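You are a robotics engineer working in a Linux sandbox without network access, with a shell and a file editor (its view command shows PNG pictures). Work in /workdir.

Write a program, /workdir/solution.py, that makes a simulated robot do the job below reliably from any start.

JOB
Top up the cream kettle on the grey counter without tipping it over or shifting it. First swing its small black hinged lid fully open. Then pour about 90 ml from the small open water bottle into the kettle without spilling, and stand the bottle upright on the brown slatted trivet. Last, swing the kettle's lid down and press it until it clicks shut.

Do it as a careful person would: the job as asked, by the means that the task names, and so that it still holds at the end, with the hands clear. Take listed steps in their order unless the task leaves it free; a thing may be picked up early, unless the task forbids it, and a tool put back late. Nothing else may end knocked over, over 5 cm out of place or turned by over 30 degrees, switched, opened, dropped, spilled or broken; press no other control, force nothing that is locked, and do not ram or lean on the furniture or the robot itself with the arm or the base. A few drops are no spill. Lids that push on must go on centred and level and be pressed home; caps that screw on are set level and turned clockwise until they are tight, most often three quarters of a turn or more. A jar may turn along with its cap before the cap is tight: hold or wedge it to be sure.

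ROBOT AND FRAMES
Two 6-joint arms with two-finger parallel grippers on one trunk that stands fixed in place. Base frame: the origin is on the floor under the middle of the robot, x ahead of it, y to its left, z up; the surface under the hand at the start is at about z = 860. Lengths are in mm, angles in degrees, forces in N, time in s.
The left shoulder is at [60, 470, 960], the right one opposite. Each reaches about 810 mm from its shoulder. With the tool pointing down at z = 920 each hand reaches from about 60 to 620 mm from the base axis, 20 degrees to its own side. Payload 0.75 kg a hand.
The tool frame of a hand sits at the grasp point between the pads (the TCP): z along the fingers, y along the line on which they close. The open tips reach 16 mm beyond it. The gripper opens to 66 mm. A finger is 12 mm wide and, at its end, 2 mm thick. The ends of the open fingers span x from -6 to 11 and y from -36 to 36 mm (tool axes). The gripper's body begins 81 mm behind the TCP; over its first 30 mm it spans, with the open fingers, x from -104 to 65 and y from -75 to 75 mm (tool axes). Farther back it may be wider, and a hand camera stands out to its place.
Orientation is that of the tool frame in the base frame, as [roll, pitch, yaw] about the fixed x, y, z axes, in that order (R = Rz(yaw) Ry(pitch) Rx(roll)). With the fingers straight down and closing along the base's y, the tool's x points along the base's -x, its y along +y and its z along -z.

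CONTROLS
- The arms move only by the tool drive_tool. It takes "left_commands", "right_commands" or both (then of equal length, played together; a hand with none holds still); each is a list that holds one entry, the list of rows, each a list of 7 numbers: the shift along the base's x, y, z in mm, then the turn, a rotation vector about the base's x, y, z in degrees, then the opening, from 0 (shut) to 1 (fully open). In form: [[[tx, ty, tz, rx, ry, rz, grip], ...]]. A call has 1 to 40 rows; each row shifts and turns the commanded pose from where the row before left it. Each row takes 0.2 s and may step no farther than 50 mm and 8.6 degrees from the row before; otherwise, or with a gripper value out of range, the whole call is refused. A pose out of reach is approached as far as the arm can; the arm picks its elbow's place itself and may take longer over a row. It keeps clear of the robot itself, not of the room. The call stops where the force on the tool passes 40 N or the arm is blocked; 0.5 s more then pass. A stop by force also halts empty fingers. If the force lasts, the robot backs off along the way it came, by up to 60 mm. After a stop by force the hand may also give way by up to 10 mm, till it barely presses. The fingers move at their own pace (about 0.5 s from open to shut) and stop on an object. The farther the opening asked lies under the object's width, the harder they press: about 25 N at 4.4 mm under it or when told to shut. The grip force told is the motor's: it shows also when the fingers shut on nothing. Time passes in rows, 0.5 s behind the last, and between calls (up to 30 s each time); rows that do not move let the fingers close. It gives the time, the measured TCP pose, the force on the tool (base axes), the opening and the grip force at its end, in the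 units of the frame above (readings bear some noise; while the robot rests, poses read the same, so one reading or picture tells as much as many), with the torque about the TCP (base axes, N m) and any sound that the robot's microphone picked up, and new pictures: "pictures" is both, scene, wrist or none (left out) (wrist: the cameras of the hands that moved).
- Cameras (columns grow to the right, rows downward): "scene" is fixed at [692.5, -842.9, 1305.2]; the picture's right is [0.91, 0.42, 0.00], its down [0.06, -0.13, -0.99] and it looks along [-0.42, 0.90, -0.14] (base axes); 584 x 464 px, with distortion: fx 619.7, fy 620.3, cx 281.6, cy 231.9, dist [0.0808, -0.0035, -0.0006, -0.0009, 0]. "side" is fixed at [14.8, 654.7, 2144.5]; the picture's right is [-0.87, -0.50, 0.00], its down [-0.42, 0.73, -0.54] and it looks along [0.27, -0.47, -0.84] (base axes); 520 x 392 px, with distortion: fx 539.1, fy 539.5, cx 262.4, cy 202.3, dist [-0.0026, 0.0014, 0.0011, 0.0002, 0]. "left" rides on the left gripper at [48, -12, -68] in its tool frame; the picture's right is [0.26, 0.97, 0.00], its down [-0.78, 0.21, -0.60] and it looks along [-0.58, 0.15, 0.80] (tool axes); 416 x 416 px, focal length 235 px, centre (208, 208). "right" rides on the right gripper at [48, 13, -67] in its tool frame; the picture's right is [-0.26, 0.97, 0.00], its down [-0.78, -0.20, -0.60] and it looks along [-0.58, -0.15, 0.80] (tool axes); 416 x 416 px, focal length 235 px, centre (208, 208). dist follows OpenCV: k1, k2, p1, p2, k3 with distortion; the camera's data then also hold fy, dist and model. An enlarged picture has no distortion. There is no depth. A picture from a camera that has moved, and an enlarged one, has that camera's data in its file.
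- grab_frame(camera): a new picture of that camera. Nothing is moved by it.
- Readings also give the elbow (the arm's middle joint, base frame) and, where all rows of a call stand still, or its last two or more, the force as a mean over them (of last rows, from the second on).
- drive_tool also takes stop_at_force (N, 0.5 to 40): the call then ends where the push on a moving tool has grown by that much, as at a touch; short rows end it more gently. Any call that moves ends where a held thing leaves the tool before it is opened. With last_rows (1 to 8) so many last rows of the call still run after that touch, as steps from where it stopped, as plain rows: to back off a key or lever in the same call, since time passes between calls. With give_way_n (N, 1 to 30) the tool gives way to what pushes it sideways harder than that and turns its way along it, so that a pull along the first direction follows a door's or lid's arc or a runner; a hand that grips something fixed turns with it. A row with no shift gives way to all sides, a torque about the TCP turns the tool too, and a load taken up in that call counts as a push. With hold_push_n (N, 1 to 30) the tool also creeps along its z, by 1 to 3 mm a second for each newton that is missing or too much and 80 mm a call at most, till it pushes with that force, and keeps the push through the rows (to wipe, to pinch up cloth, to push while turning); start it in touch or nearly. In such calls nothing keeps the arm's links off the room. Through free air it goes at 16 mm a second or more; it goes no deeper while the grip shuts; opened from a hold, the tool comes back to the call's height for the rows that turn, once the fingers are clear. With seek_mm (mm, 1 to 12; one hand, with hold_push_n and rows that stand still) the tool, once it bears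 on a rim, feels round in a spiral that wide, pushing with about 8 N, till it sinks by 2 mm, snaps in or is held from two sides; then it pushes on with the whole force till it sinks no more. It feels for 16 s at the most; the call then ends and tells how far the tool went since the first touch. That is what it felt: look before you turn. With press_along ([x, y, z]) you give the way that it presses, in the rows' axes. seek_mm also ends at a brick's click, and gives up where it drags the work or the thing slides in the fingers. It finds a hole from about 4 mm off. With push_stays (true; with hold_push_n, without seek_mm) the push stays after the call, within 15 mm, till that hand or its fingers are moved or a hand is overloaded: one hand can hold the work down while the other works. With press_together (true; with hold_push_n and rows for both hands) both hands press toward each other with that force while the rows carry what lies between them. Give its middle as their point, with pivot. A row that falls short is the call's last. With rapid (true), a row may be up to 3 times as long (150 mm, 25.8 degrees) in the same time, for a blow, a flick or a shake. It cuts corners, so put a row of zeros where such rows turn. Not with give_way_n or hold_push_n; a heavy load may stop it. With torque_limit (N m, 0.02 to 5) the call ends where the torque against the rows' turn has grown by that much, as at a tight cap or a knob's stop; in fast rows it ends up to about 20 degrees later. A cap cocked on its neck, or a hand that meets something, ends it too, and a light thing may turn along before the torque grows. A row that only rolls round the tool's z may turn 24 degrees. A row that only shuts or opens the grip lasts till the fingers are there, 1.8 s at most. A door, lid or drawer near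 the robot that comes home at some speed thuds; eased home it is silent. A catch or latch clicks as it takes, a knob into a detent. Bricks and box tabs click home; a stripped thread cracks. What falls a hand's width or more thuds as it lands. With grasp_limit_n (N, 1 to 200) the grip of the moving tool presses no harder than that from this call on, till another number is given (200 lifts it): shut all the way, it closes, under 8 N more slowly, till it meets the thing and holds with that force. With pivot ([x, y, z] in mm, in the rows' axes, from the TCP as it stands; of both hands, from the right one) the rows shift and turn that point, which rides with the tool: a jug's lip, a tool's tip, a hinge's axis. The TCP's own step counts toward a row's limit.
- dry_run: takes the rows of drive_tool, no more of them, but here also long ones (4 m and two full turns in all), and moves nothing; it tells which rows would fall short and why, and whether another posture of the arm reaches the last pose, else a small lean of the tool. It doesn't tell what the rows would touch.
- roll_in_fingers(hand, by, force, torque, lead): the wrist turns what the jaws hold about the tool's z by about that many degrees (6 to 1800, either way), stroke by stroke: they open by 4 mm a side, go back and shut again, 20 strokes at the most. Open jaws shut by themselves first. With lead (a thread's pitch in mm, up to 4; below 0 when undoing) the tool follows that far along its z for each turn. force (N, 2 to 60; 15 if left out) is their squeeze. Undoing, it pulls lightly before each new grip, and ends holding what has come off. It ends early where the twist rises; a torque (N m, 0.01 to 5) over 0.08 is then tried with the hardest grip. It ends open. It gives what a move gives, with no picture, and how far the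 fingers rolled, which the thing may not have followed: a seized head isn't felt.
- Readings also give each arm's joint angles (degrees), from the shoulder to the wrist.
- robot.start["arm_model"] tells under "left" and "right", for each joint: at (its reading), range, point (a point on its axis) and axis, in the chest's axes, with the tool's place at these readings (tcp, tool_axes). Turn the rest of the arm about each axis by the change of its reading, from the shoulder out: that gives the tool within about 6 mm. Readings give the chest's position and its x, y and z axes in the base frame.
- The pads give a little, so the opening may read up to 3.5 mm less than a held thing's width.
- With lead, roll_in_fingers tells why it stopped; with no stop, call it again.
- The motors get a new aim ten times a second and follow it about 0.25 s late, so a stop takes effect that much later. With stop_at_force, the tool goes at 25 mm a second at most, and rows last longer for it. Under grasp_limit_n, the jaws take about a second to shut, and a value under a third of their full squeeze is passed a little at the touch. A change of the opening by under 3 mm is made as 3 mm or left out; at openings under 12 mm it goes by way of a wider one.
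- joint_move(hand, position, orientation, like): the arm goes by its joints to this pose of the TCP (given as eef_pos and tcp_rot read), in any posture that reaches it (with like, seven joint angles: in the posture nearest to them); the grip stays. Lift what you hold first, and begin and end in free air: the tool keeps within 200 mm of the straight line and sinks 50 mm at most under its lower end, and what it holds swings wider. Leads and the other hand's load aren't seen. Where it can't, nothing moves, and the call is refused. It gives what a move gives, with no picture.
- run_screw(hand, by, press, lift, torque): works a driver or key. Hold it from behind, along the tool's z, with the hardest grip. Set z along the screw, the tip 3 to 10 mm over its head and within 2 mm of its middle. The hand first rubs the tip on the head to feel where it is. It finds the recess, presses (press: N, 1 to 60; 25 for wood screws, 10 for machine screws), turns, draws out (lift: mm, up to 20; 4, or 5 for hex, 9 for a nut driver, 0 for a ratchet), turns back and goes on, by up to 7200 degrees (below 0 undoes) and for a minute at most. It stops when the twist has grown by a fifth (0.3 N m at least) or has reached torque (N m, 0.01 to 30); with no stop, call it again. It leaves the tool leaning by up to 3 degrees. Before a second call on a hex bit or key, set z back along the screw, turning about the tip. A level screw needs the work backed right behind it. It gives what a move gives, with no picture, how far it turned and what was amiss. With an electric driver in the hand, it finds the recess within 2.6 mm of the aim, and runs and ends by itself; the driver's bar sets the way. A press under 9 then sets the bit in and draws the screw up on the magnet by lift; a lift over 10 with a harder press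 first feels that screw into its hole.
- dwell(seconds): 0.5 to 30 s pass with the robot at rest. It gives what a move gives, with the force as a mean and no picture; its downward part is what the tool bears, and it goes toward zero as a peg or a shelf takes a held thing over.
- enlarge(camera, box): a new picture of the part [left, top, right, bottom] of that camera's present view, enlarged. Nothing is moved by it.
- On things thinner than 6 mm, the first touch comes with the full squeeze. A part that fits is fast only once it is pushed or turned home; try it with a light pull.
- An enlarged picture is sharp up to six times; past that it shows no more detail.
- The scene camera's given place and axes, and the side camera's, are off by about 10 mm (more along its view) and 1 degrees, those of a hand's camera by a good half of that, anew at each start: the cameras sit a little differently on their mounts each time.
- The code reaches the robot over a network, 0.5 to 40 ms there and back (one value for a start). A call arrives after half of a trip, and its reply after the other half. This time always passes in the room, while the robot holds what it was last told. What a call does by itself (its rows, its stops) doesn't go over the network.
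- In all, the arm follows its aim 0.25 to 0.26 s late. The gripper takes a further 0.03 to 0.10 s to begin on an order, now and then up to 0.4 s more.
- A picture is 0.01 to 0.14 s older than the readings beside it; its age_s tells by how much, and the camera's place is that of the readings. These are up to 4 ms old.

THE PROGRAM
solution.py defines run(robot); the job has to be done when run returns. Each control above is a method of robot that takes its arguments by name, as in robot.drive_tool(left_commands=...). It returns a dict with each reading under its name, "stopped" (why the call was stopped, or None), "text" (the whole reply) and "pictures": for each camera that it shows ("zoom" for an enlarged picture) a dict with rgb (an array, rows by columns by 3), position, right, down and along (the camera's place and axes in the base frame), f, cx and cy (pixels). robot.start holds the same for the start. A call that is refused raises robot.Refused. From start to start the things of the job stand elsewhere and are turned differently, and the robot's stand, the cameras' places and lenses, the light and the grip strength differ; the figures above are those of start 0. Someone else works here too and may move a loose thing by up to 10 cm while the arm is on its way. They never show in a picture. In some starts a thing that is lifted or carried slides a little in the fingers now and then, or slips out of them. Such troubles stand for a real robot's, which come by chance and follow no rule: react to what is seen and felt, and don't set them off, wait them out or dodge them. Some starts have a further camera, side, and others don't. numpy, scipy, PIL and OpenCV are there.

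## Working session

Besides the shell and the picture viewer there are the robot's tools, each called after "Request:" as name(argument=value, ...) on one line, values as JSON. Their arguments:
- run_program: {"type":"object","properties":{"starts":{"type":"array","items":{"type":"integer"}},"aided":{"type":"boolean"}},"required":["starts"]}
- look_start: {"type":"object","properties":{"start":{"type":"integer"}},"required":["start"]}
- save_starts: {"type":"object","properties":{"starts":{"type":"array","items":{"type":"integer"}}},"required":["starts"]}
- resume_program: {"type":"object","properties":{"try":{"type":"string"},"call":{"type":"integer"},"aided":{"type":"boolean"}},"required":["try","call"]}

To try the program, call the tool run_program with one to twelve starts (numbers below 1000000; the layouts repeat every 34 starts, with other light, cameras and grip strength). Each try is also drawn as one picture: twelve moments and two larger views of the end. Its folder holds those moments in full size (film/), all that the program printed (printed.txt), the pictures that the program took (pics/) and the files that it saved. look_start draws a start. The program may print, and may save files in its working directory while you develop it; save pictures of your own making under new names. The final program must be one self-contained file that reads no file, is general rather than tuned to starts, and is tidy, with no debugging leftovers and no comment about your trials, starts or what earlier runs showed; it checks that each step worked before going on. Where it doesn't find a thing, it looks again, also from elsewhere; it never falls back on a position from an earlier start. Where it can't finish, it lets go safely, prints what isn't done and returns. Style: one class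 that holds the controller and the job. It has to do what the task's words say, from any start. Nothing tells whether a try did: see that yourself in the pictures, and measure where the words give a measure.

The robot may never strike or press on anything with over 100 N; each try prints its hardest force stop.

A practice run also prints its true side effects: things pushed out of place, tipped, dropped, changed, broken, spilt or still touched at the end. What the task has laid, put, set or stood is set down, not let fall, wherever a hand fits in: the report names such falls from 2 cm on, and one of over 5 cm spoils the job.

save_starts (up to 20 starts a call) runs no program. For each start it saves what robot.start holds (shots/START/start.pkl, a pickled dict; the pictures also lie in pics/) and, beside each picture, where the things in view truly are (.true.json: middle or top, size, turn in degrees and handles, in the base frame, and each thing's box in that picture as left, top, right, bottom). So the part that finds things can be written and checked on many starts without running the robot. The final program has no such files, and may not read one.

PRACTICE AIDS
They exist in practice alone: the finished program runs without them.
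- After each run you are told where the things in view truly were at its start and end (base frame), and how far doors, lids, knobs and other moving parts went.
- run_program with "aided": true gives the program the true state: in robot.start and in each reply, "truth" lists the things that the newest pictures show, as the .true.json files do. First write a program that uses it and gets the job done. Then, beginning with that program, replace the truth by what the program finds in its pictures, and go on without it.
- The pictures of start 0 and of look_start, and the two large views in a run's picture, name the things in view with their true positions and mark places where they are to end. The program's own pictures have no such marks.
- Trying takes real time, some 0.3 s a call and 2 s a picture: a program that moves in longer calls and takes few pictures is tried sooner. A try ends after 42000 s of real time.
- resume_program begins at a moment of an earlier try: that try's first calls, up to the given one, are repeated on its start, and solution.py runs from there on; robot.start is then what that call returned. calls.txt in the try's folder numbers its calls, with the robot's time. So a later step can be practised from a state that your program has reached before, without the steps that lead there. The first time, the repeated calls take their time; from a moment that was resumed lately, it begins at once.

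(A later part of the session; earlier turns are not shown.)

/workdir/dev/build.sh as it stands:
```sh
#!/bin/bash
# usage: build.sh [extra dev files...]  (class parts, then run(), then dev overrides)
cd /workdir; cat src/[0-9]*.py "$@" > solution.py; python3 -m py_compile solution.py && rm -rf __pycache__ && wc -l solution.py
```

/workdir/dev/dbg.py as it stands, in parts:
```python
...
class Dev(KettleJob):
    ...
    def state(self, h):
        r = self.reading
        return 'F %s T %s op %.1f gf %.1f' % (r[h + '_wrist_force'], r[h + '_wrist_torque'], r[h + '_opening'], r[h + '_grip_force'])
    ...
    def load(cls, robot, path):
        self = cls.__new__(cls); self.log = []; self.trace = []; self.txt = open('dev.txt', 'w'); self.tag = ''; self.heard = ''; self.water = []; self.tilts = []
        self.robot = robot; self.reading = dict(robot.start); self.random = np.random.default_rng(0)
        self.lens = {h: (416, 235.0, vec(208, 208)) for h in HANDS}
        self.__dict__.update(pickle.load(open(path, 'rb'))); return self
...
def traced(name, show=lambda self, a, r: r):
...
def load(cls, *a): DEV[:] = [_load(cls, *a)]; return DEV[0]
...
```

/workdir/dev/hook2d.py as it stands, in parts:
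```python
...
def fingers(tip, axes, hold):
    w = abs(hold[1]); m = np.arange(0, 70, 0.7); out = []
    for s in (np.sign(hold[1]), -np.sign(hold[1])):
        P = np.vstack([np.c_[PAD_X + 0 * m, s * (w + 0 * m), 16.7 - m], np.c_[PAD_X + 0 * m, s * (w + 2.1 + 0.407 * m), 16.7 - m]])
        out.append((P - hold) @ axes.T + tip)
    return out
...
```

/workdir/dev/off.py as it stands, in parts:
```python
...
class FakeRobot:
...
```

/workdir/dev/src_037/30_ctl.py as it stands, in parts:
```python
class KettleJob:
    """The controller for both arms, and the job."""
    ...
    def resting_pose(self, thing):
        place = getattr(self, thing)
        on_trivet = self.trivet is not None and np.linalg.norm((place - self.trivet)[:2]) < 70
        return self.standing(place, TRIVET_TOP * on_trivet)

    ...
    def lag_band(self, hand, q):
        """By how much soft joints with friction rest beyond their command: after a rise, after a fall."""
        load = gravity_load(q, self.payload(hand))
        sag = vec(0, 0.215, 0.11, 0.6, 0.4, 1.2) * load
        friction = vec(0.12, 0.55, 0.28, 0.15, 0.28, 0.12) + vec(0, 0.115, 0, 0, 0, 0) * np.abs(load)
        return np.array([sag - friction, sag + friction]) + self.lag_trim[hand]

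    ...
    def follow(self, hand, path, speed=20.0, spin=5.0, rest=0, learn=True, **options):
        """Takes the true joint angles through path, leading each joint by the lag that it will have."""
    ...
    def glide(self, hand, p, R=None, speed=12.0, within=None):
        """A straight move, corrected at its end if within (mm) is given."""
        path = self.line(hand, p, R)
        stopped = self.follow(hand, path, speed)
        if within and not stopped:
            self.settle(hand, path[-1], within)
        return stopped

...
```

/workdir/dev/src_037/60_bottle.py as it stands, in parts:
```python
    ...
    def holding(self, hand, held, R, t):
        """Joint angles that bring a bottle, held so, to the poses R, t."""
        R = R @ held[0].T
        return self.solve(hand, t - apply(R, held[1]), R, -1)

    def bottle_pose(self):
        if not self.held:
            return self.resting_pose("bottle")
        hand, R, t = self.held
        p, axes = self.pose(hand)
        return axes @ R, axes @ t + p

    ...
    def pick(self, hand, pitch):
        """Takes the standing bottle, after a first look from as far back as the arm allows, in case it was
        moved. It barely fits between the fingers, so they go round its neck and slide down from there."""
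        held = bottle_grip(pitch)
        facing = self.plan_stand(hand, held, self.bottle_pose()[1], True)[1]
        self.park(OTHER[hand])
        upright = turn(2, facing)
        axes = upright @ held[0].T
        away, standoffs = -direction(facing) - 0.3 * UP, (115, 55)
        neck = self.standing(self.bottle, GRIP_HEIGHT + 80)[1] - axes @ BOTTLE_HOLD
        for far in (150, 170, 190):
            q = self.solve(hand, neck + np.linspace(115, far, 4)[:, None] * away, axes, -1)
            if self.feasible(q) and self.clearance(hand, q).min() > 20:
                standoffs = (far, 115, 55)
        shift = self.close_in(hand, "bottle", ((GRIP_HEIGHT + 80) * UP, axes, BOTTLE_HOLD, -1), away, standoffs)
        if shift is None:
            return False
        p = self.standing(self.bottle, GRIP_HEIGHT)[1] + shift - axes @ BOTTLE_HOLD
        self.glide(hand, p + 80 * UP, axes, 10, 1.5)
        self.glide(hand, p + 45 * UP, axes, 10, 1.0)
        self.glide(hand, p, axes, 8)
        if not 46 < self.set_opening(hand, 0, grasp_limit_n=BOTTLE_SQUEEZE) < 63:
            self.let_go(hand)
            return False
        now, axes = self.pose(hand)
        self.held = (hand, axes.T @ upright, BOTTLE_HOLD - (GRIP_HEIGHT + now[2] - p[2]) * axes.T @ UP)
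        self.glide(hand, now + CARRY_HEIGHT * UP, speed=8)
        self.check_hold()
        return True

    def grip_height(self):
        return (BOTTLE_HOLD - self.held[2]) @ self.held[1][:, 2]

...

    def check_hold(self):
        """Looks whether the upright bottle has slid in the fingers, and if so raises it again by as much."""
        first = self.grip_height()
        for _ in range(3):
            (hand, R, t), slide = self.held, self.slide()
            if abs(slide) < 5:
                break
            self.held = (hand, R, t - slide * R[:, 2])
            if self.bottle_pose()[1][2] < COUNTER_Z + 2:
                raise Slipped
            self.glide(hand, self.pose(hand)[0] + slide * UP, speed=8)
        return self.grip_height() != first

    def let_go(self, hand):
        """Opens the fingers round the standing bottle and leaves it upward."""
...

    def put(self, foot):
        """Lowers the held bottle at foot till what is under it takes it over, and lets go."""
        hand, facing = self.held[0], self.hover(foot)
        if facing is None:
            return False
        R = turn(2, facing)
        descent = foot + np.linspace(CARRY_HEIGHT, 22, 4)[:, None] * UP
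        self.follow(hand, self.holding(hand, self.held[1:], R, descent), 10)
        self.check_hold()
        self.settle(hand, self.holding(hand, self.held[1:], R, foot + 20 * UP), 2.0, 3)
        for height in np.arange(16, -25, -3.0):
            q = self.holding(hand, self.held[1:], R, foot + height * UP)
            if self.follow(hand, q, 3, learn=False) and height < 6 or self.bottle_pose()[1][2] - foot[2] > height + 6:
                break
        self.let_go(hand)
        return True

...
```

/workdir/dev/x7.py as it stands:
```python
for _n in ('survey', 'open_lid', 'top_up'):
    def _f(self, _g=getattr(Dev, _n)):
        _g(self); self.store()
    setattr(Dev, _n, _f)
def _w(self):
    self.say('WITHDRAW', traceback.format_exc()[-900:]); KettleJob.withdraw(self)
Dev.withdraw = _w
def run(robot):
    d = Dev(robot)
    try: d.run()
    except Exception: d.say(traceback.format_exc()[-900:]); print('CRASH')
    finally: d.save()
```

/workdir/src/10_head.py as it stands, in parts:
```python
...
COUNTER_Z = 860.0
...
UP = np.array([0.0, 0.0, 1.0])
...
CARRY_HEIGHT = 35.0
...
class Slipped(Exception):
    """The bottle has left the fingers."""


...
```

Request:
run_program(starts=[54,283,52,86], aided=true)

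```text
start 54: the program ran to its end; ended at 430 s after 296 calls; force stops 0; side effects: none; picture: runs/038_start54/film.png
truly, at the start (base frame, mm): kettle lid middle [602.0, -180.0, 1059.0], turned to -0.0 degrees (shut 0.0, open 82.0); small water bottle middle [625.0, 3.0, 964.0], turned 108.0 degrees; kettle middle [629.0, -172.0, 958.0], turned 18.0 degrees; metal trivet middle [544.0, 217.0, 864.0], turned 34.0 degrees; paper cup middle [510.0, 500.0, 890.0], turned 0.0 degrees; bottle cap middle [650.0, 635.0, 1159.0], turned -10.0 degrees; plastic beaker middle [650.0, 635.0, 1145.0], turned 5.0 degrees; washing machine power button middle [409.0, 522.0, 760.0], slid to -0.0 (shut 0.0, open 2.0); washing machine start button middle [409.0, 417.0, 760.0], slid to -0.0 (shut 0.0, open 2.0); tall water bottle middle [650.0, 635.0, 1006.0], turned -10.0 degrees; washing machine program dial middle [401.0, 677.0, 776.0], turned to -0.0 degrees (shut 0.0, open 315.0)
truly, at the end (base frame, mm): kettle lid middle [648.0, -166.0, 1116.0], turned to 81.8 degrees (shut 0.0, open 82.0); small water bottle middle [625.0, 3.0, 964.0], turned 108.0 degrees; kettle middle [628.0, -173.0, 958.0], turned 18.0 degrees; metal trivet middle [544.0, 217.0, 864.0], turned 34.0 degrees; paper cup middle [510.0, 500.0, 890.0], turned 0.0 degrees; bottle cap middle [650.0, 635.0, 1159.0], turned -10.0 degrees; plastic beaker middle [650.0, 635.0, 1145.0], turned 5.0 degrees; tea tin lid middle [925.0, -50.0, 979.0], turned -90.0 degrees; tall water bottle middle [650.0, 635.0, 1006.0], turned -10.0 degrees; left hot plate heat dial middle [753.0, -485.0, 903.0], turned to 210.0 degrees (shut 210.0, open 0.0)
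truly, parts that move: kettle lid turns from 0 (shut) to 82 (open) degrees: -0 at the start, -0 to 82 on the way, 81.8 at the end; washing machine power button slides from 0 (shut) to 2 (open) mm: -0 at the start, -0 to -0 on the way, -0 at the end; washing machine start button slides from 0 (shut) to 2 (open) mm: -0 at the start, -0 to -0 on the way, -0 at the end; washing machine program dial turns from 0 (shut) to 315 (open) degrees: -0 at the start, -0 to -0 on the way, -0 at the end; left hot plate heat dial turns from 210 (shut) to 0 (open) degrees: 210 at the start, 210 to 210 on the way, 210 at the end; kettle switch turns from 0 (shut) to 14 (open) degrees: -0 at the start, -0 to -0 on the way, -0 at the end; right hot plate heat dial turns from 210 (shut) to 0 (open) degrees: 210 at the start, 210 to 210 on the way, 210 at the end
Done: about 90 ml poured, bottle on the trivet, lid shut.

start 283: the program ran to its end; ended at 427 s after 304 calls; force stops 0; side effects: none; picture: runs/038_start283/film.png
truly, at the start (base frame, mm): kettle lid middle [485.0, -219.0, 1059.0], turned to -0.0 degrees (shut 0.0, open 82.0); small water bottle middle [464.0, 23.0, 964.0], turned 106.0 degrees; kettle middle [512.0, -212.0, 958.0], turned 17.0 degrees; metal trivet middle [336.0, 199.0, 864.0], turned 115.0 degrees; paper cup middle [410.0, 600.0, 890.0], turned 0.0 degrees; bottle cap middle [550.0, 735.0, 1159.0], turned -10.0 degrees; plastic beaker middle [550.0, 735.0, 1145.0], turned 5.0 degrees; coffee cup middle [576.0, -560.0, 888.0], turned -110.0 degrees; washing machine start button middle [309.0, 517.0, 760.0], slid to -0.0 (shut 0.0, open 2.0); tall water bottle middle [550.0, 735.0, 1006.0], turned -10.0 degrees; kettle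 switch middle [563.0, -298.0, 882.0], turned to -0.0 degrees (shut 0.0, open 14.0); coffee pot middle [539.0, -722.0, 918.0], turned -110.0 degrees; washing machine power button middle [309.0, 622.0, 760.0], slid to -0.0 (shut 0.0, open 2.0); bottle cap middle [600.0, 330.0, 867.0], turned 0.0 degrees; left hot plate heat dial middle [653.0, -385.0, 903.0], turned to 210.0 degrees (shut 210.0, open 0.0)
truly, at the end (base frame, mm): kettle lid middle [531.0, -205.0, 1116.0], turned to 81.7 degrees (shut 0.0, open 82.0); small water bottle middle [464.0, 23.0, 964.0], turned 106.0 degrees; kettle middle [511.0, -212.0, 958.0], turned 17.0 degrees; metal trivet middle [336.0, 199.0, 864.0], turned 115.0 degrees; paper cup middle [410.0, 600.0, 890.0], turned 0.0 degrees; kettle switch middle [561.0, -298.0, 882.0], turned to 0.0 degrees (shut 0.0, open 14.0); bottle cap middle [550.0, 735.0, 1159.0], turned -10.0 degrees; plastic beaker middle [550.0, 735.0, 1145.0], turned 5.0 degrees; tall water bottle middle [550.0, 735.0, 1006.0], turned -10.0 degrees; washing machine power button middle [309.0, 622.0, 760.0], slid to -0.0 (shut 0.0, open 2.0); bottle cap middle [600.0, 330.0, 867.0], turned 0.0 degrees
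truly, parts that move: kettle lid turns from 0 (shut) to 82 (open) degrees: -0 at the start, -0 to 82 on the way, 81.7 at the end; washing machine start button slides from 0 (shut) to 2 (open) mm: -0 at the start, -0 to -0 on the way, -0 at the end; kettle switch turns from 0 (shut) to 14 (open) degrees: -0 at the start, -0 to -0 on the way, 0 at the end; washing machine power button slides from 0 (shut) to 2 (open) mm: -0 at the start, -0 to -0 on the way, -0 at the end; left hot plate heat dial turns from 210 (shut) to 0 (open) degrees: 210 at the start, 210 to 210 on the way, 210 at the end; right hot plate heat dial turns from 210 (shut) to 0 (open) degrees: 210 at the start, 210 to 210 on the way, 210 at the end
Done: about 90 ml poured, bottle on the trivet, lid shut.

start 52: the program ran to its end; ended at 432 s after 324 calls; force stops 0; side effects: none; picture: runs/038_start52/film.png
truly, at the start (base frame, mm): kettle lid middle [562.0, -55.0, 1059.0], turned to -0.0 degrees (shut 0.0, open 82.0); small water bottle middle [421.0, 60.0, 964.0], turned 141.0 degrees; kettle middle [563.0, -27.0, 958.0], turned 90.0 degrees; metal trivet middle [405.0, 265.0, 864.0], turned -33.0 degrees; paper cup middle [410.0, 550.0, 890.0], turned 0.0 degrees; bottle cap middle [550.0, 685.0, 1159.0], turned -10.0 degrees; plastic beaker middle [550.0, 685.0, 1145.0], turned 5.0 degrees; tall water bottle middle [550.0, 685.0, 1006.0], turned -10.0 degrees; washing machine start button middle [309.0, 467.0, 760.0], slid to -0.0 (shut 0.0, open 2.0); coffee cup middle [576.0, -610.0, 888.0], turned -110.0 degrees; bottle cap middle [585.0, 800.0, 1174.0], turned -40.0 degrees; left hot plate heat dial middle [653.0, -435.0, 903.0], turned to 210.0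 degrees (shut 210.0, open 0.0); coffee pot middle [539.0, -772.0, 918.0], turned -110.0 degrees
truly, at the end (base frame, mm): kettle lid middle [559.0, -57.0, 1059.0], turned to -0.0 degrees (shut 0.0, open 82.0); small water bottle middle [401.0, 260.0, 972.0], turned 158.0 degrees; kettle middle [562.0, -29.0, 958.0], turned 86.0 degrees; metal trivet middle [405.0, 265.0, 864.0], turned -33.0 degrees; paper cup middle [410.0, 550.0, 890.0], turned 0.0 degrees; bottle cap middle [550.0, 685.0, 1159.0], turned -10.0 degrees; plastic beaker middle [550.0, 685.0, 1145.0], turned 5.0 degrees; tall water bottle middle [550.0, 685.0, 1006.0], turned -10.0 degrees; coffee cup middle [576.0, -610.0, 888.0], turned -110.0 degrees; bottle cap middle [585.0, 800.0, 1174.0], turned -40.0 degrees; left hot plate heat dial middle [653.0, -435.0, 903.0], turned to 210.0 degrees (shut 210.0, open 0.0)
truly, parts that move: kettle lid turns from 0 (shut) to 82 (open) degrees: -0 at the start, -0 to 82 on the way, -0 at the end; washing machine start button slides from 0 (shut) to 2 (open) mm: -0 at the start, -0 to -0 on the way, -0 at the end; left hot plate heat dial turns from 210 (shut) to 0 (open) degrees: 210 at the start, 210 to 210 on the way, 210 at the end; kettle switch turns from 0 (shut) to 14 (open) degrees: -0 at the start, -0 to -0 on the way, 0 at the end; right hot plate heat dial turns from 210 (shut) to 0 (open) degrees: 210 at the start, 210 to 210 on the way, 210 at the end; near wall cupboard door turns from 0 (shut) to 100 (open) degrees: 0 at the start, 0 to 0 on the way, 0 at the end; washing machine program dial turns from 0 (shut) to 315 (open) degrees: -0 at the start, -0 to -0 on the way, -0 at the end
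Done: about 90 ml poured, bottle on the trivet, lid shut.

start 86: the program ran to its end; ended at 509 s after 385 calls; force stops 0; side effects: none; picture: runs/038_start86/film.png
truly, at the start (base frame, mm): kettle lid middle [562.0, -55.0, 1059.0], turned to -0.0 degrees (shut 0.0, open 82.0); small water bottle middle [421.0, 60.0, 964.0], turned 141.0 degrees; kettle middle [563.0, -27.0, 958.0], turned 90.0 degrees; metal trivet middle [405.0, 265.0, 864.0], turned -33.0 degrees; paper cup middle [410.0, 550.0, 890.0], turned 0.0 degrees; plastic beaker middle [550.0, 685.0, 1145.0], turned 5.0 degrees; tall water bottle middle [550.0, 685.0, 1006.0], turned -10.0 degrees; washing machine start button middle [309.0, 467.0, 760.0], slid to -0.0 (shut 0.0, open 2.0); washing machine power button middle [309.0, 572.0, 760.0], slid to -0.0 (shut 0.0, open 2.0); coffee cup middle [576.0, -610.0, 888.0], turned -110.0 degrees; left hot plate heat dial middle [653.0, -435.0, 903.0], turned to 210.0 degrees (shut 210.0, open 0.0); coffee pot middle [539.0, -772.0, 918.0], turned -110.0 degrees
truly, at the end (base frame, mm): kettle lid middle [560.0, -57.0, 1059.0], turned to -0.0 degrees (shut 0.0, open 82.0); small water bottle middle [397.0, 260.0, 972.0], turned 174.0 degrees; kettle middle [560.0, -29.0, 958.0], turned 90.0 degrees; metal trivet middle [405.0, 265.0, 864.0], turned -33.0 degrees; paper cup middle [410.0, 550.0, 890.0], turned 0.0 degrees; plastic beaker middle [550.0, 685.0, 1145.0], turned 5.0 degrees; tall water bottle middle [550.0, 685.0, 1006.0], turned -10.0 degrees; coffee cup middle [576.0, -610.0, 888.0], turned -110.0 degrees; left hot plate heat dial middle [653.0, -435.0, 903.0], turned to 210.0 degrees (shut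 210.0, open 0.0)
truly, parts that move: kettle lid turns from 0 (shut) to 82 (open) degrees: -0 at the start, -0 to 82 on the way, -0 at the end; washing machine start button slides from 0 (shut) to 2 (open) mm: -0 at the start, -0 to -0 on the way, -0 at the end; washing machine power button slides from 0 (shut) to 2 (open) mm: -0 at the start, -0 to -0 on the way, -0 at the end; left hot plate heat dial turns from 210 (shut) to 0 (open) degrees: 210 at the start, 210 to 210 on the way, 210 at the end; kettle switch turns from 0 (shut) to 14 (open) degrees: -0 at the start, -0 to -0 on the way, 0 at the end; near wall cupboard door turns from 0 (shut) to 100 (open) degrees: 0 at the start, 0 to 0 on the way, 0 at the end; washing machine program dial turns from 0 (shut) to 315 (open) degrees: -0 at the start, -0 to -0 on the way, -0 at the end; right hot plate heat dial turns from 210 (shut) to 0 (open) degrees: 210 at the start, 210 to 210 on the way, 210 at the end
Done: about 87 ml poured, bottle on the trivet, lid shut.
```

```bash
cd /workdir; for s in 54 283; do echo == $s; grep "WORKED shut\|STOP\|NONE\|FAILED\|WITHDRAW" runs/038_start$s/dev.txt | sed 's/err \[[^]]*\]//' | cut -c1-120; done; for s in 52 86; do echo == $s; grep "WORKED\|STOP\|NONE\|FAILED\|WITHDRAW\|measure_lid\|_lid \|POURED\|SLID\|MOVED\|pour_helping\|plan_leg\|measure_water" runs/038_start$s/dev.txt | cut -c1-135; done
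```

```text
== 54
[121 167 6m] WORKED shut 30 off [ 3. -3.  2.]  TRUE lid 2.9 kshift [-1. -1.  0.] tilt 0
[156 217 8m] WORKED shut 30 off [ 0.  0. -4.]  TRUE lid 2.9 kshift [-1. -1.  0.] tilt 0
[186 262 10m] WORKED shut 30 off [-3.  3. -2.]  TRUE lid 2.9 kshift [-1. -1.  0.] tilt 0
[210 306 11m] WORKED shut 30 off [3. 3. 3.]  TRUE lid 2.9 kshift [-1. -1.  0.] tilt 0
[242 352 14m] WORKED shut 30 off [ 3. -3. -2.]  TRUE lid 2.9 kshift [-1. -1.  0.] tilt 0
[278 403 16m] WORKED shut 30 off [0. 0. 4.]  TRUE lid 2.9 kshift [-1. -1.  0.] tilt 0
== 283
[130 174 6m] WORKED shut 30 off [ 3. -3.  2.]  TRUE lid 2.9 kshift [-1.  0.  0.] tilt 0
[160 218 8m] WORKED shut 30 off [ 0.  0. -4.]  TRUE lid 2.9 kshift [-1.  0.  0.] tilt 0
[195 266 9m] WORKED shut 30 off [-3.  3. -2.]  TRUE lid 2.9 kshift [-1.  0.  0.] tilt 0
[227 312 11m] WORKED shut 30 off [3. 3. 3.]  TRUE lid 2.9 kshift [-1.  0.  0.] tilt 0
[252 353 13m] WORKED shut 30 off [ 3. -3. -2.]  TRUE lid 2.9 kshift [-1.  0.  0.] tilt 0
[285 400 15m] WORKED shut 30 off [0. 0. 4.]  TRUE lid 2.9 kshift [-1.  0.  0.] tilt 0
== 52
[43 63 2m]  rec l b q0.89/126 mis 0 pre  ('err', array([1.1, 2.6, 0. ])) MOVED
[72 95 3m] WORKED before leaving TRUE lid 5.0 kshift [-1. -1. -2.] tilt 0
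[90 116 4m] measure_lid 2.22 TRUE lid 2.9 kshift [-1.5 -1.  -3. ] tilt 0
[100 130 4m] sight FAILED
[108 141 5m] WORKED mid TRUE lid 44.3 kshift [-2.5 -1.  -3. ] tilt 1
[110 145 5m] WORKED end TRUE lid 82.0 kshift [-5.   0.1 -4. ] tilt 1
[111 145 5m] WORKED before leaving TRUE lid 82.0 kshift [-5.   0.1 -4. ] tilt 1
[115 151 5m] pinch_lid left F [16.1, -8.4, -2.3] T [-0.02, 0.14, 0.25] op 65.6 gf 0.0
[120 156 6m] measure_lid 82.00 TRUE lid 81.8 kshift [-3.  -0.9 -4. ] tilt 0
[134 174 6m] measure_water True [160.9] 
[134 174 6m] plan_leg 0 1 None
[177 236 17m] pour_helping 91.88 91.88 az -80 side -100
[186 244 18m] measure_water True [160.9 109.1] true-est [-1.1 -1.3 -0.2] tilt 1/1
[211 288 27m] pour_helping 93.95 93.95 az -79 side -100
[218 292 27m] measure_water True [160.9 109.1  79.1] true-est [-1.5 -2.  -0.3] tilt 0/0
[244 337 34m] pour_helping 94.00 94.00 az -80 side -100
[251 342 34m] measure_water True [160.9 109.1  79.1  70.5] true-est [-0.9 -1.1  0. ] tilt 0/0
[287 390 36m] top_up POURED 90.39 [401.0, 260.0, 972.0] [405.0, 265.0, 864.0]
[304 410 36m] WORKED mid TRUE lid 39.7 kshift [-2.  -0.9 -4. ] tilt 0
[306 414 36m] WORKED end TRUE lid 2.7 kshift [-2.5 -2.  -3. ] tilt 1
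[312 418 37m] WORKED before leaving TRUE lid -0.0 kshift [-4.  -1.9 -4. ] tilt 1
[316 424 37m] pinch_lid left F [19.8, -16.0, 1.6] T [0.18, 0.33, -0.19] op 65.9 gf 0.1
[322 429 37m] measure_lid 0.49 TRUE lid -0.0 kshift [-3.  -1.9 -4. ] tilt 0
== 86
[45 67 2m]  rec l b q0.87/122 mis 1 pre  ('err', array([-0.9,  3.3,  0. ])) MOVED
[76 100 3m] WORKED before leaving TRUE lid 6.9 kshift [-0.5 -1.  -1. ] tilt 0
[85 111 4m] measure_lid 2.61 TRUE lid 2.9 kshift [-0.5 -1.  -1. ] tilt 0
[95 123 4m] sight FAILED
[101 132 5m] WORKED mid TRUE lid 45.1 kshift [-0.5 -1.  -1. ] tilt 0
[103 137 5m] WORKED end TRUE lid 82.0 kshift [-1.5  1.  -1. ] tilt 1
[104 137 5m] WORKED before leaving TRUE lid 82.0 kshift [-1.5  1.  -1. ] tilt 1
[108 143 5m] pinch_lid left F [21.1, -10.6, -2.0] T [0.2, 0.13, 0.3] op 65.7 gf 0.1
[114 149 5m] measure_lid 81.56 TRUE lid 81.9 kshift [-1.5  0.  -1. ] tilt 0
[129 168 6m] measure_water True [142.4] 
[129 168 6m] plan_leg 0 1 None
[155 200 7m] STOP drive_tool stopped in row 4 (left hand): the held thing left the tool; the commanded pose is now the 
[156 204 7m] check_hold SLID to 158.75 true-est [  8.1 -12.3  -3.9] tilt 1/3
[169 221 8m] do_leg FAILED
[175 228 8m] plan_leg 3 1 [427.9  49.4 860. ]
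[229 311 19m] pour_helping 92.91 92.91 az -89 side 100
[237 317 19m] measure_water True [142.4  93.5] true-est [-1.3 -2.4 -0.6] tilt 1/0
[259 353 25m] pour_helping 95.52 95.52 az -89 side 100
[267 359 25m] measure_water True [142.4  93.5  55.6] true-est [-0.  -8.2 -1.1] tilt 3/0
[293 392 27m] plan_leg 1 0 None
[352 466 30m] top_up POURED 86.72 [397.0, 260.0, 972.0] [405.0, 265.0, 864.0]
[367 487 31m] WORKED mid TRUE lid 38.2 kshift [-0.5  1.  -1. ] tilt 0
[369 491 31m] WORKED end TRUE lid 2.7 kshift [-1.5 -2.   1. ] tilt 1
[373 493 31m] WORKED before leaving TRUE lid -0.0 kshift [-3. -1.  0.] tilt 0
[377 500 31m] pinch_lid left F [9.2, -8.4, -3.6] T [-0.27, -0.16, 0.12] op 65.7 gf 0.1
[383 506 31m] measure_lid -0.25 TRUE lid -0.0 kshift [-3. -2.  0.] tilt 0
```

```bash
cd /workdir; sed -n '/^\[13[0-9] /,/^\[19[0-9] /p' runs/038_start86/dev.txt | cut -c1-220; sed -n '146,172p' runs/038_start86/calls.txt | cut -c1-150; python3 - <<'E'
exec(open('/workdir/dev/off.py').read())
tr=pickle.load(open('runs/038_start86/trace.pkl','rb'))
for e in tr:
    if 147<=e['n']<=170: print(e['n'],e['t'],e['tag'],e['pose'][0].round(),'op',e['op'],'F',e['F'],bool(e['stopped']))
log=pickle.load(open('runs/038_start86/log.pkl','rb')); ims=[]
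for e in log:
    if 147<=e['n']<=172:
        T=e['T']['small water bottle']; print(e['n'],T['centre'],T['tilt'],e['op']); ims.append(cv2.resize(e['pic']['rgb'][...,::-1],(330,330)))
ims=ims[:10]
while len(ims)%5: ims.append(ims[0]*0)
cv2.imwrite('/tmp/m.png',np.vstack([np.hstack(ims[i:i+5]) for i in range(0,len(ims),5)]))
E
```

```text
[136 177 6m]  rec l b q0.81/98 mis 1 pre [ 2.  1. -0.] ('err', array([-0.4,  2.1,  0. ])) 
[138 179 6m]  rec l b q0.77/90 mis 4 pre [ 2. -2.  1.] ('err', array([-0.1,  1.7,  0. ])) 
[140 182 6m]  rec l b q0.61/68 mis 2 pre [ 1. -1.  1.] ('err', array([0.2, 1.5, 0. ])) 
[140 182 6m] close_in [ 0.4 -0.1  0.6]
[154 198 7m]   slide view 0.89 25.35 at tilt 0
[155 200 7m] STOP drive_tool stopped in row 4 (left hand): the held thing left the tool; the commanded pose is now the 
[156 204 7m] check_hold SLID to 158.75 true-est [  8.1 -12.3  -3.9] tilt 1/3
[156 204 7m] pick True ('left', 0) F [0.5, -1.7, -12.7] T [-0.25, -0.2, 0.02] op 42.2 gf 17.2
[169 221 8m] put [422.5  58.1   0. ]
[169 221 8m] do_leg FAILED
[173 226 8m]  rec l b q0.84/116 mis 0 pre [ 5. -8.  0.] ('err', array([0.9, 0.4, 0. ])) 
[175 228 8m] search_trivet 0.83 [ -5.   9. 181.]
[175 228 8m] plan_leg 3 1 [427.9  49.4 860. ]
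[184 243 9m]  rec r b q0.75/90 mis 4 pre [0. 2. 2.] ('err', array([0.3, 0.5, 0. ])) 
[187 246 9m]  rec r b q0.64/76 mis 3 pre [1. 2. 1.] ('err', array([0.6, 0.8, 0. ])) 
[189 248 9m]  rec r b q0.58/65 mis 4 pre [ 0. -1.  1.] ('err', array([0.6, 0.4, 0. ])) 
[189 248 9m] close_in [-0.2 -0.8  0.8]
[201 263 10m] pick True ('right', 0) F [2.6, 2.7, -10.2] T [-0.02, -0.06, 0.08] op 53.2 gf 19.3
[209 273 10m]  rec l k q0.61/113 mis 3 pre [0. 1. 2.] ('err', array([ 1.3, -2.2,  0.4])) 
[229 311 19m] pour_helping 92.91 92.91 az -89 side 100
[233 314 19m]   level view 33.00 (0.26) 
[235 315 19m]   level view 33.25 (0.72) 
[237 317 19m]   level view 33.00 (0.40) -> 33.17
[237 317 19m] measure_water True [142.4  93.5] true-est [-1.3 -2.4 -0.6] tilt 1/0
[243 323 20m]  rec l k q0.70/140 mis 2 pre [ 0.  1. -1.] ('err', array([ 1.3, -2.2,  0.4])) 
[259 353 25m] pour_helping 95.52 95.52 az -89 side 100
[263 356 25m]   level view 19.50 (0.38) 
[265 358 25m]   level view 19.75 (0.76) 
[267 359 25m]   level view 19.50 (0.38) -> 19.67
[267 359 25m] measure_water True [142.4  93.5  55.6] true-est [-0.  -8.2 -1.1] tilt 3/0
[287 385 27m] put [430.4  51.5   0. ]
[290 389 27m]  rec r b q0.87/120 mis 0 pre [-4. -5. -0.] ('err', array([-0.1, -0.4,  0. ])) 
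[293 392 27m] search_trivet 0.79 [ -8.  -3. 181.]
[293 392 27m] plan_leg 1 0 None
[303 406 27m]  rec l b q0.87/105 mis 2 pre [ 1.  1. -0.] ('err', array([0.3, 0.6, 0. ])) 
[308 411 28m]  rec l b q0.75/88 mis 1 pre [0. 0. 0.] ('err', array([0.3, 0.9, 0. ])) 
[312 415 28m]  rec l b q0.59/67 mis 0 pre [0. 0. 0.] ('err', array([0.5, 1. , 0. ])) 
[312 415 28m] close_in [0.3 0.4 0.2]
[322 428 28m] pick True ('left', 8) F [-0.3, -0.2, -11.5] T [-0.28, -0.27, 0.07] op 53.6 gf 17.5
[328 435 29m] search_trivet 0.73 [ -5.  -6. 181.]
[345 457 30m] put [399.7 260.3   0. ]
[349 462 30m]  rec l b q0.83/119 mis 3 pre [-2. -0.  5.] ('err', array([-0.7,  1.3,  0. ])) 
[351 464 30m] search_trivet 0.65 [ -8.   6. 181.]
[352 466 30m] top_up POURED 86.72 [397.0, 260.0, 972.0] [405.0, 265.0, 864.0]
[359 475 30m]  rec l k q0.72/79 mis 1 pre [-0. -1.  0.] ('err', array([ 1.8, -2.7,  0.3])) 
[361 476 30m]  rec l k q0.73/71 mis 0 pre [ 0.  1. -0.] ('err', array([ 1.7, -2.7,  0.3])) 
[361 476 30m] close_in [ 0.2 -0.1  0.3]
[365 482 31m] pinch_knob F [-10.5, 7.7, 0.6] T [-0.06, 0.06, -0.13] op 22.4 gf 32.9
[367 487 31m] WORKED mid TRUE lid 38.2 kshift [-0.5  1.  -1. ] tilt 0
[369 491 31m] WORKED end TRUE lid 2.7 kshift [-1.5 -2.   1. ] tilt 1
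[372 493 31m] TEXT heard: click
[373 493 31m] WORKED before leaving TRUE lid -0.0 kshift [-3. -1.  0.] tilt 0
[377 500 31m] pinch_lid left F [9.2, -8.4, -3.6] T [-0.27, -0.16, 0.12] op 65.7 gf 0.1
[381 505 31m]  rec l k q0.81/143 mis 58 pre [-4. -3. -0.] ('err', array([ 3. , -0.6, -0.6])) 
[381 505 31m]   lid view 0.59 -0.25
[383 506 31m]  rec l k q0.86/152 mis 11 pre [ 0. -1. -0.] ('err', array([ 2.9, -0.7, -0.6])) 
[383 506 31m]   lid view 0.90 -0.25
[383 506 31m] measure_lid -0.25 TRUE lid -0.0 kshift [-3. -2.  0.] tilt 0
146 188.7 s drive_tool
147 189.4 s drive_tool
148 190.2 s drive_tool
149 190.9 s drive_tool
150 191.6 s drive_tool
151 194.0 s drive_tool
152 195.5 s drive_tool
153 198.3 s drive_tool
154 198.4 s grab_frame
155 200.5 s drive_tool
156 203.5 s drive_tool
157 204.8 s drive_tool
158 206.3 s drive_tool
159 207.1 s drive_tool
160 208.0 s drive_tool
161 209.2 s drive_tool
162 210.3 s drive_tool
163 211.6 s drive_tool
164 212.8 s drive_tool
165 213.9 s drive_tool
166 215.9 s drive_tool
167 216.7 s drive_tool
168 218.4 s drive_tool
169 221.1 s drive_tool
170 222.9 s joint_move
171 224.7 s joint_move
172 226.4 s joint_move
147 189.4 pick [ 425.   55. 1007.] op 65.7 F [-5.2, 6.7, 1.7] False
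148 190.2 pick [ 425.   54. 1004.] op 65.7 F [-1.7, -1.3, 5.2] False
149 190.9 pick [ 426.   56. 1000.] op 65.7 F [9.2, -10.1, -7.4] False
150 191.6 pick [ 427.   57. 1006.] op 65.7 F [3.8, -4.1, -7.5] False
151 194.0 pick [424.  56. 957.] op 65.7 F [1.0, 1.1, 6.4] False
152 195.5 pick [425.  56. 957.] op 54.0 F [-0.2, 1.1, 5.4] False
153 198.3 pick [425.  56. 995.] op 53.6 F [-0.3, 1.6, -12.7] False
155 200.5 check_hold [ 425.   55. 1024.] op 43.3 F [-0.2, 0.5, 0.5] True
156 203.5 check_hold [ 426.   55. 1076.] op 42.2 F [0.5, -1.7, -12.7] False
157 204.8 carry [ 426.   55. 1066.] op 42.2 F [-0.3, -1.7, 4.7] False
158 206.3 put [ 424.   56. 1050.] op 42.2 F [0.5, -1.7, 5.7] False
159 207.1 put [ 426.   56. 1040.] op 42.2 F [1.1, 0.0, 5.5] False
160 208.0 put [ 426.   56. 1039.] op 42.2 F [3.3, -1.0, 5.5] False
161 209.2 put [ 427.   58. 1037.] op 42.2 F [2.2, -0.7, 5.1] False
162 210.3 put [ 425.   56. 1035.] op 42.2 F [1.8, -1.2, 4.3] False
163 211.6 put [ 425.   56. 1031.] op 42.2 F [1.4, -2.1, 5.3] False
164 212.8 put [ 427.   58. 1028.] op 42.2 F [1.8, 0.5, 3.9] False
165 213.9 put [ 425.   56. 1026.] op 42.2 F [-0.3, 2.2, 5.9] False
166 215.9 put [ 425.   55. 1026.] op 41.8 F [0.2, 0.3, 7.1] False
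167 216.7 let_go [ 425.   55. 1027.] op 41.8 F [3.1, -2.1, 3.0] False
168 218.4 let_go [ 425.   55. 1027.] op 65.7 F [0.3, 0.9, 0.4] False
169 221.1 let_go [ 425.   54. 1110.] op 65.7 F [1.1, -0.1, -9.2] False
154 [421.0, 58.0, 972.0] 4 53.6
```

View /tmp/m.png

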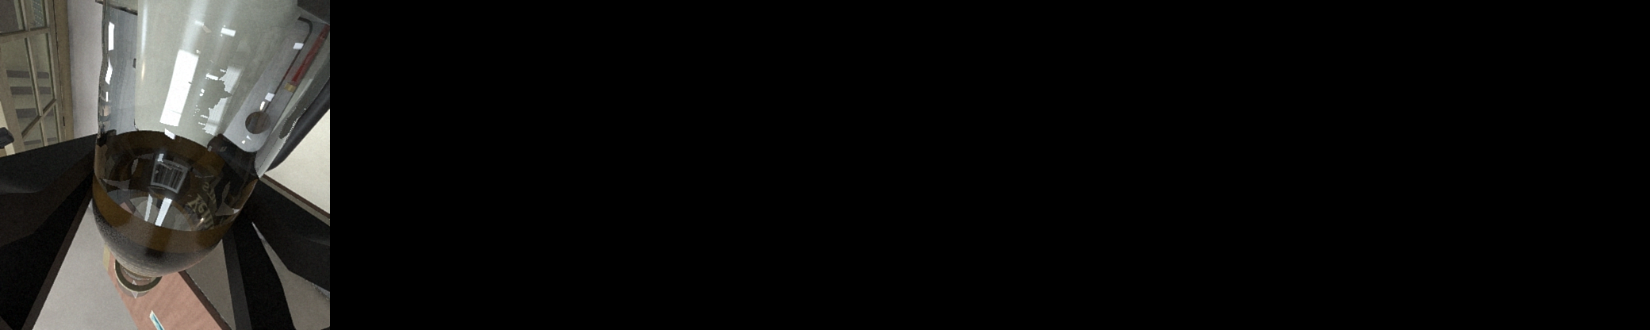

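```bash
cd /workdir; grep -h "STOP" runs/0*/dev.txt | cut -d']' -f2- | sed 's/row [0-9]*/row N/' | cut -c1-120 | sort | uniq -c; grep -rh "commanded pose is now" runs/*/printed.txt runs/*/*.txt 2>/dev/null | cut -c1-260 | sort | uniq | head -5; python3 - <<'E'
exec(open('/workdir/dev/off.py').read())
J=KettleJob(FakeRobot(0))
for f in sorted(glob.glob('runs/0[23]*/trace.pkl')):
    try: tr=pickle.load(open(f,'rb'))
    except Exception: continue
    for i,e in enumerate(tr):
        if e['stopped'] and i+2<len(tr):
            print(f.split('/')[1],e['n'],e['tag'],str(e['stopped'])[25:70])
            for x in tr[i-1:i+4]:
                if x['hand']==e['hand']:
                    b=J.lag_band(x['hand'],x['q']); lag=x['q']-x['cmd']
                    print('     ',x['n'],'lag',lag[:5].round(1),'beyond band',(lag-np.clip(lag,*b))[:5].round(1))
E
```

```text
      1  STOP drive_tool stopped in row N (left hand): the force on the tool passed its limit at 46 N (the readings are from aft
      1  STOP drive_tool stopped in row N (left hand): the held thing left the tool; the commanded pose is now the 
      7  STOP drive_tool stopped in row N (right hand): the force on the tool passed its limit at 40 N (the readings are from af
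      1  STOP joint_move stopped (right hand): the arm was blocked (hand on something outside); the commanded pose 
      5  STOP joint_move stopped (right hand): the force on the tool passed its limit at 40 N (the readings are fro
[155 200 7m] STOP drive_tool stopped in row 4 (left hand): the held thing left the tool; the commanded pose is now the 
[171] STOP drive_tool stopped in row 2 (left hand): the force on the tool passed its limit at 46 N (the readings are from after the stop); the commanded pose is now the measured one
[26 23s] STOP drive_tool stopped in row 1 (right hand): the force on the tool passed its limit at 40 N (the readings are from after the stop); the commanded pose is now the measured one
[26 23s] TEXT stopped in row 1 (right hand): the force on the tool passed its limit at 40 N (the readings are from after the stop); the commanded pose is now the measured one
[28 24s] STOP drive_tool stopped in row 1 (right hand): the force on the tool passed its limit at 40 N (the readings are from after the stop); the commanded pose is now the measured one
022_start36 171 put nd): the force on the tool passed its limit a
      170 lag [ 0.8 -4.8 -2.4  1.4 -1.6] beyond band [ 0.7 -4.9 -2.5  1.4 -1.5]
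      171 lag [0. 0. 0. 0. 0.] beyond band [ 0.  -0.1 -0.1  0.   0. ]
      172 lag [ 0.4 -3.6 -1.5  0.8 -1.4] beyond band [ 0.3 -3.7 -1.6  0.8 -1.3]
      173 lag [ 0.2 -0.9 -0.5  0.1 -0.3] beyond band [ 0.1 -1.1 -0.6  0.1 -0.2]
      174 lag [ 0.2 -0.9 -0.5  0.5 -0.3] beyond band [ 0.1 -1.1 -0.6  0.5 -0.2]
038_start86 155 check_hold nd): the held thing left the tool; the comman
      153 lag [-0.1  2.6  0.7 -0.2  0.1] beyond band [ 0.   0.1  0.1 -0.1  0. ]
      155 lag [0. 0. 0. 0. 0.] beyond band [ 0.  -0.  -0.1  0.   0. ]
      156 lag [-0.   1.9  0.6 -0.1 -0.4] beyond band [ 0.   0.   0.   0.  -0.3]
      157 lag [-0.3 -0.3 -0.5 -0.8  0.3] beyond band [-0.2 -0.3 -0.6 -0.7  0. ]
      158 lag [-0.1 -0.9 -0.3  0.2  1. ] beyond band [ 0.  -0.9 -0.3  0.1  0.4]
```

```bash
cd /workdir; cp -r src dev/src_038; python3 - <<'E'
def sub(p,a,b):
    s=open(p).read(); assert s.count(a)==1,(p,a,s.count(a)); open(p,'w').write(s.replace(a,b))
B='src/60_bottle.py'
sub(B,'''        self.glide(hand, now + CARRY_HEIGHT * UP, speed=8)
        self.check_hold()
        return True
''','''        foot = np.r_[self.bottle_pose()[1][:2], self.resting_pose("bottle")[1][2]]
        self.glide(hand, now + CARRY_HEIGHT * UP, speed=8)
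        if self.note_slide() > 12:
            self.lower(foot, upright)
            raise Slipped
        self.check_hold()
        return True
''')
sub(B,'''    def check_hold(self):
        """Looks whether the upright bottle has slid in the fingers, and if so raises it again by as much."""
        first = self.grip_height()
        for _ in range(3):
            (hand, R, t), slide = self.held, self.slide()
            if abs(slide) < 5:
                break
            self.held = (hand, R, t - slide * R[:, 2])
            if self.bottle_pose()[1][2] < COUNTER_Z + 2:
''','''    def note_slide(self):
        """Corrects the noted hold by a slide that is large enough to be sure of, and returns that slide."""
        (hand, R, t), slide = self.held, self.slide()
        if abs(slide) < 5:
            return 0.0
        self.held = (hand, R, t - slide * R[:, 2])
        return slide

    def check_hold(self):
        """Looks whether the upright bottle has slid in the fingers, and if so raises it again by as much."""
        hand, first = self.held[0], self.grip_height()
        for _ in range(3):
            slide = self.note_slide()
            if not slide:
                break
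            if self.bottle_pose()[1][2] < COUNTER_Z + 2:
''')
sub(B,'''    def put(self, foot):
        """Lowers the held bottle at foot till what is under it takes it over, and lets go."""
''','''    def lower(self, foot, R):
        """Lowers the held bottle at foot till what is under it takes it over, and the hand falls behind."""
        hand, lags = self.held[0], []
        for height in np.arange(min(self.bottle_pose()[1][2] - foot[2], 20) - 4, -25, -3.0):
            stopped = self.follow(hand, self.holding(hand, self.held[1:], R, foot + height * UP), 3, learn=False)
            lags.append(self.bottle_pose()[1][2] - foot[2] - height)
            if stopped and height < 6 or lags[-1] > 6 + np.clip(min(lags), 0, 8):
                break

    def put(self, foot):
        """Stands the held bottle at foot, and lets go."""
''')
sub(B,'''        for height in np.arange(16, -25, -3.0):
            q = self.holding(hand, self.held[1:], R, foot + height * UP)
            if self.follow(hand, q, 3, learn=False) and height < 6 or self.bottle_pose()[1][2] - foot[2] > height + 6:
                break
        self.let_go(hand)
''','''        self.lower(foot, R)
        self.let_go(hand)
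''')
sub('src/10_head.py','"""The bottle has left the fingers."""','"""The bottle has slipped in the fingers, and has to be taken anew."""')
E
cat >> dev/dbg.py <<'E'
traced('lower', lambda s, a, r: ('foot above %.1f' % (s.bottle_pose()[1][2] - a[0][2]), s.state(s.held[0])))
traced('note_slide', lambda s, a, r: ('SLID', r, s.state(s.held[0])) if r else None)
E
python3 - <<'E'
exec(open('/workdir/dev/off.py').read())
# lags in the recorded descents: first-step and least lag, and what the old rule saw at its end
for f in sorted(glob.glob('runs/0[23]*/trace.pkl'))[-45:]:
    try: tr=pickle.load(open(f,'rb'))
    except Exception: continue
    seq=[]
    for e in tr+[dict(tag='')]:
        if e['tag']=='put': seq.append(e['pose'][0][2])
        elif seq:
            if len(seq)>5: print(f.split('/')[1], (np.array(seq)-seq[-1]).round().astype(int))
            seq=[]
E
```

```text
027_start121 [21 18 15 12  9  6  3  0  0  0]
027_start137 [22 20 13 11  8  7  3  1  0  0  0]
027_start145 [22 21 20 15 10  9  5  1  0  0  0]
027_start145 [22 20 15 11  9  6  3  1  0  0  0]
027_start148 [ 4  2 17  5 10 11  6  5  3  0  0]
027_start153 [20 18 15 11  8  5  3  0  0  0]
028_start216 [24 20 17 14 11  8  4  1  0  0  0]
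028_start225 [15  8  7  4  2  0  0  0]
028_start226 [23 20 16 12  9  6  3  0  0  0  0]
028_start228 [31 28 30 24 22 19 15 13 11 11  9  8  5  1  0]
028_start229 [20 20 17 15 12  8  4  1  0  0  0]
028_start230 [23 20 17 14 11  9  6  1  0  0  0]
028_start231 [21 16 13 10  7  6  3  0  0  0]
028_start231 [25 19 19 17 13 10  7  6  3  0  0  0]
028_start231 [22 19 17 12  9  6  3  0  0  0  0]
028_start232 [21 19 16 12  9  7  2  1  1  0  0]
028_start233 [23 20 17 12 10  6  4  1  0  0  0]
028_start233 [20 17 15 12  8  6  4  0  0  0]
028_start235 [19 18 18 17 11  9  6  3  0  0  0]
029_start207 [23 20 16 15 11  8  4  4  0  0  0]
029_start207 [21 19 15 12  9  6  3  0  0  0  0]
029_start210 [16 13  9  6  4  0  0  0]
029_start212 [21 18 15 10  9  6  2  1  1  0]
029_start217 [12 11 10  6  3  0  0  0  0]
029_start237 [15 12 11  7  6  1  0  0  0]
030_start217 [18 13 12  9  4  0  0  0  0]
030_start217 [19 14 11  9  5  2  0  0  0]
030_start218 [18 12  8  6  2  0  0  0  0]
030_start218 [16 16 19 10 11  9  2  2  0  0  0]
030_start218 [14  8  6  2  0  0  0  0]
030_start225 [25 20 16 13  9  5  2  1  0  0  0]
030_start236 [17 13 10  6  3  1  0  0  0]
036_start237 [21 18 15 12  9  6  2  0  0  0]
036_start276 [18 15 16  9  8  6  4  0  0  0  0]
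036_start52 [23 19 18 21 15 14 11  8  6  4  0  0  0]
038_start52 [21 16 14 10  6  3  0  0  0  0]
038_start86 [24 14 13 11  8  4  2  0  0]
038_start86 [24 16 16 14 10  7  3  0  0  1  0]
038_start86 [21 14 12 10  5  3  1  0  0  0]
```

```bash
cd /workdir; dev/build.sh dev/dbg.py dev/x7.py
```

```text
2156 solution.py
```

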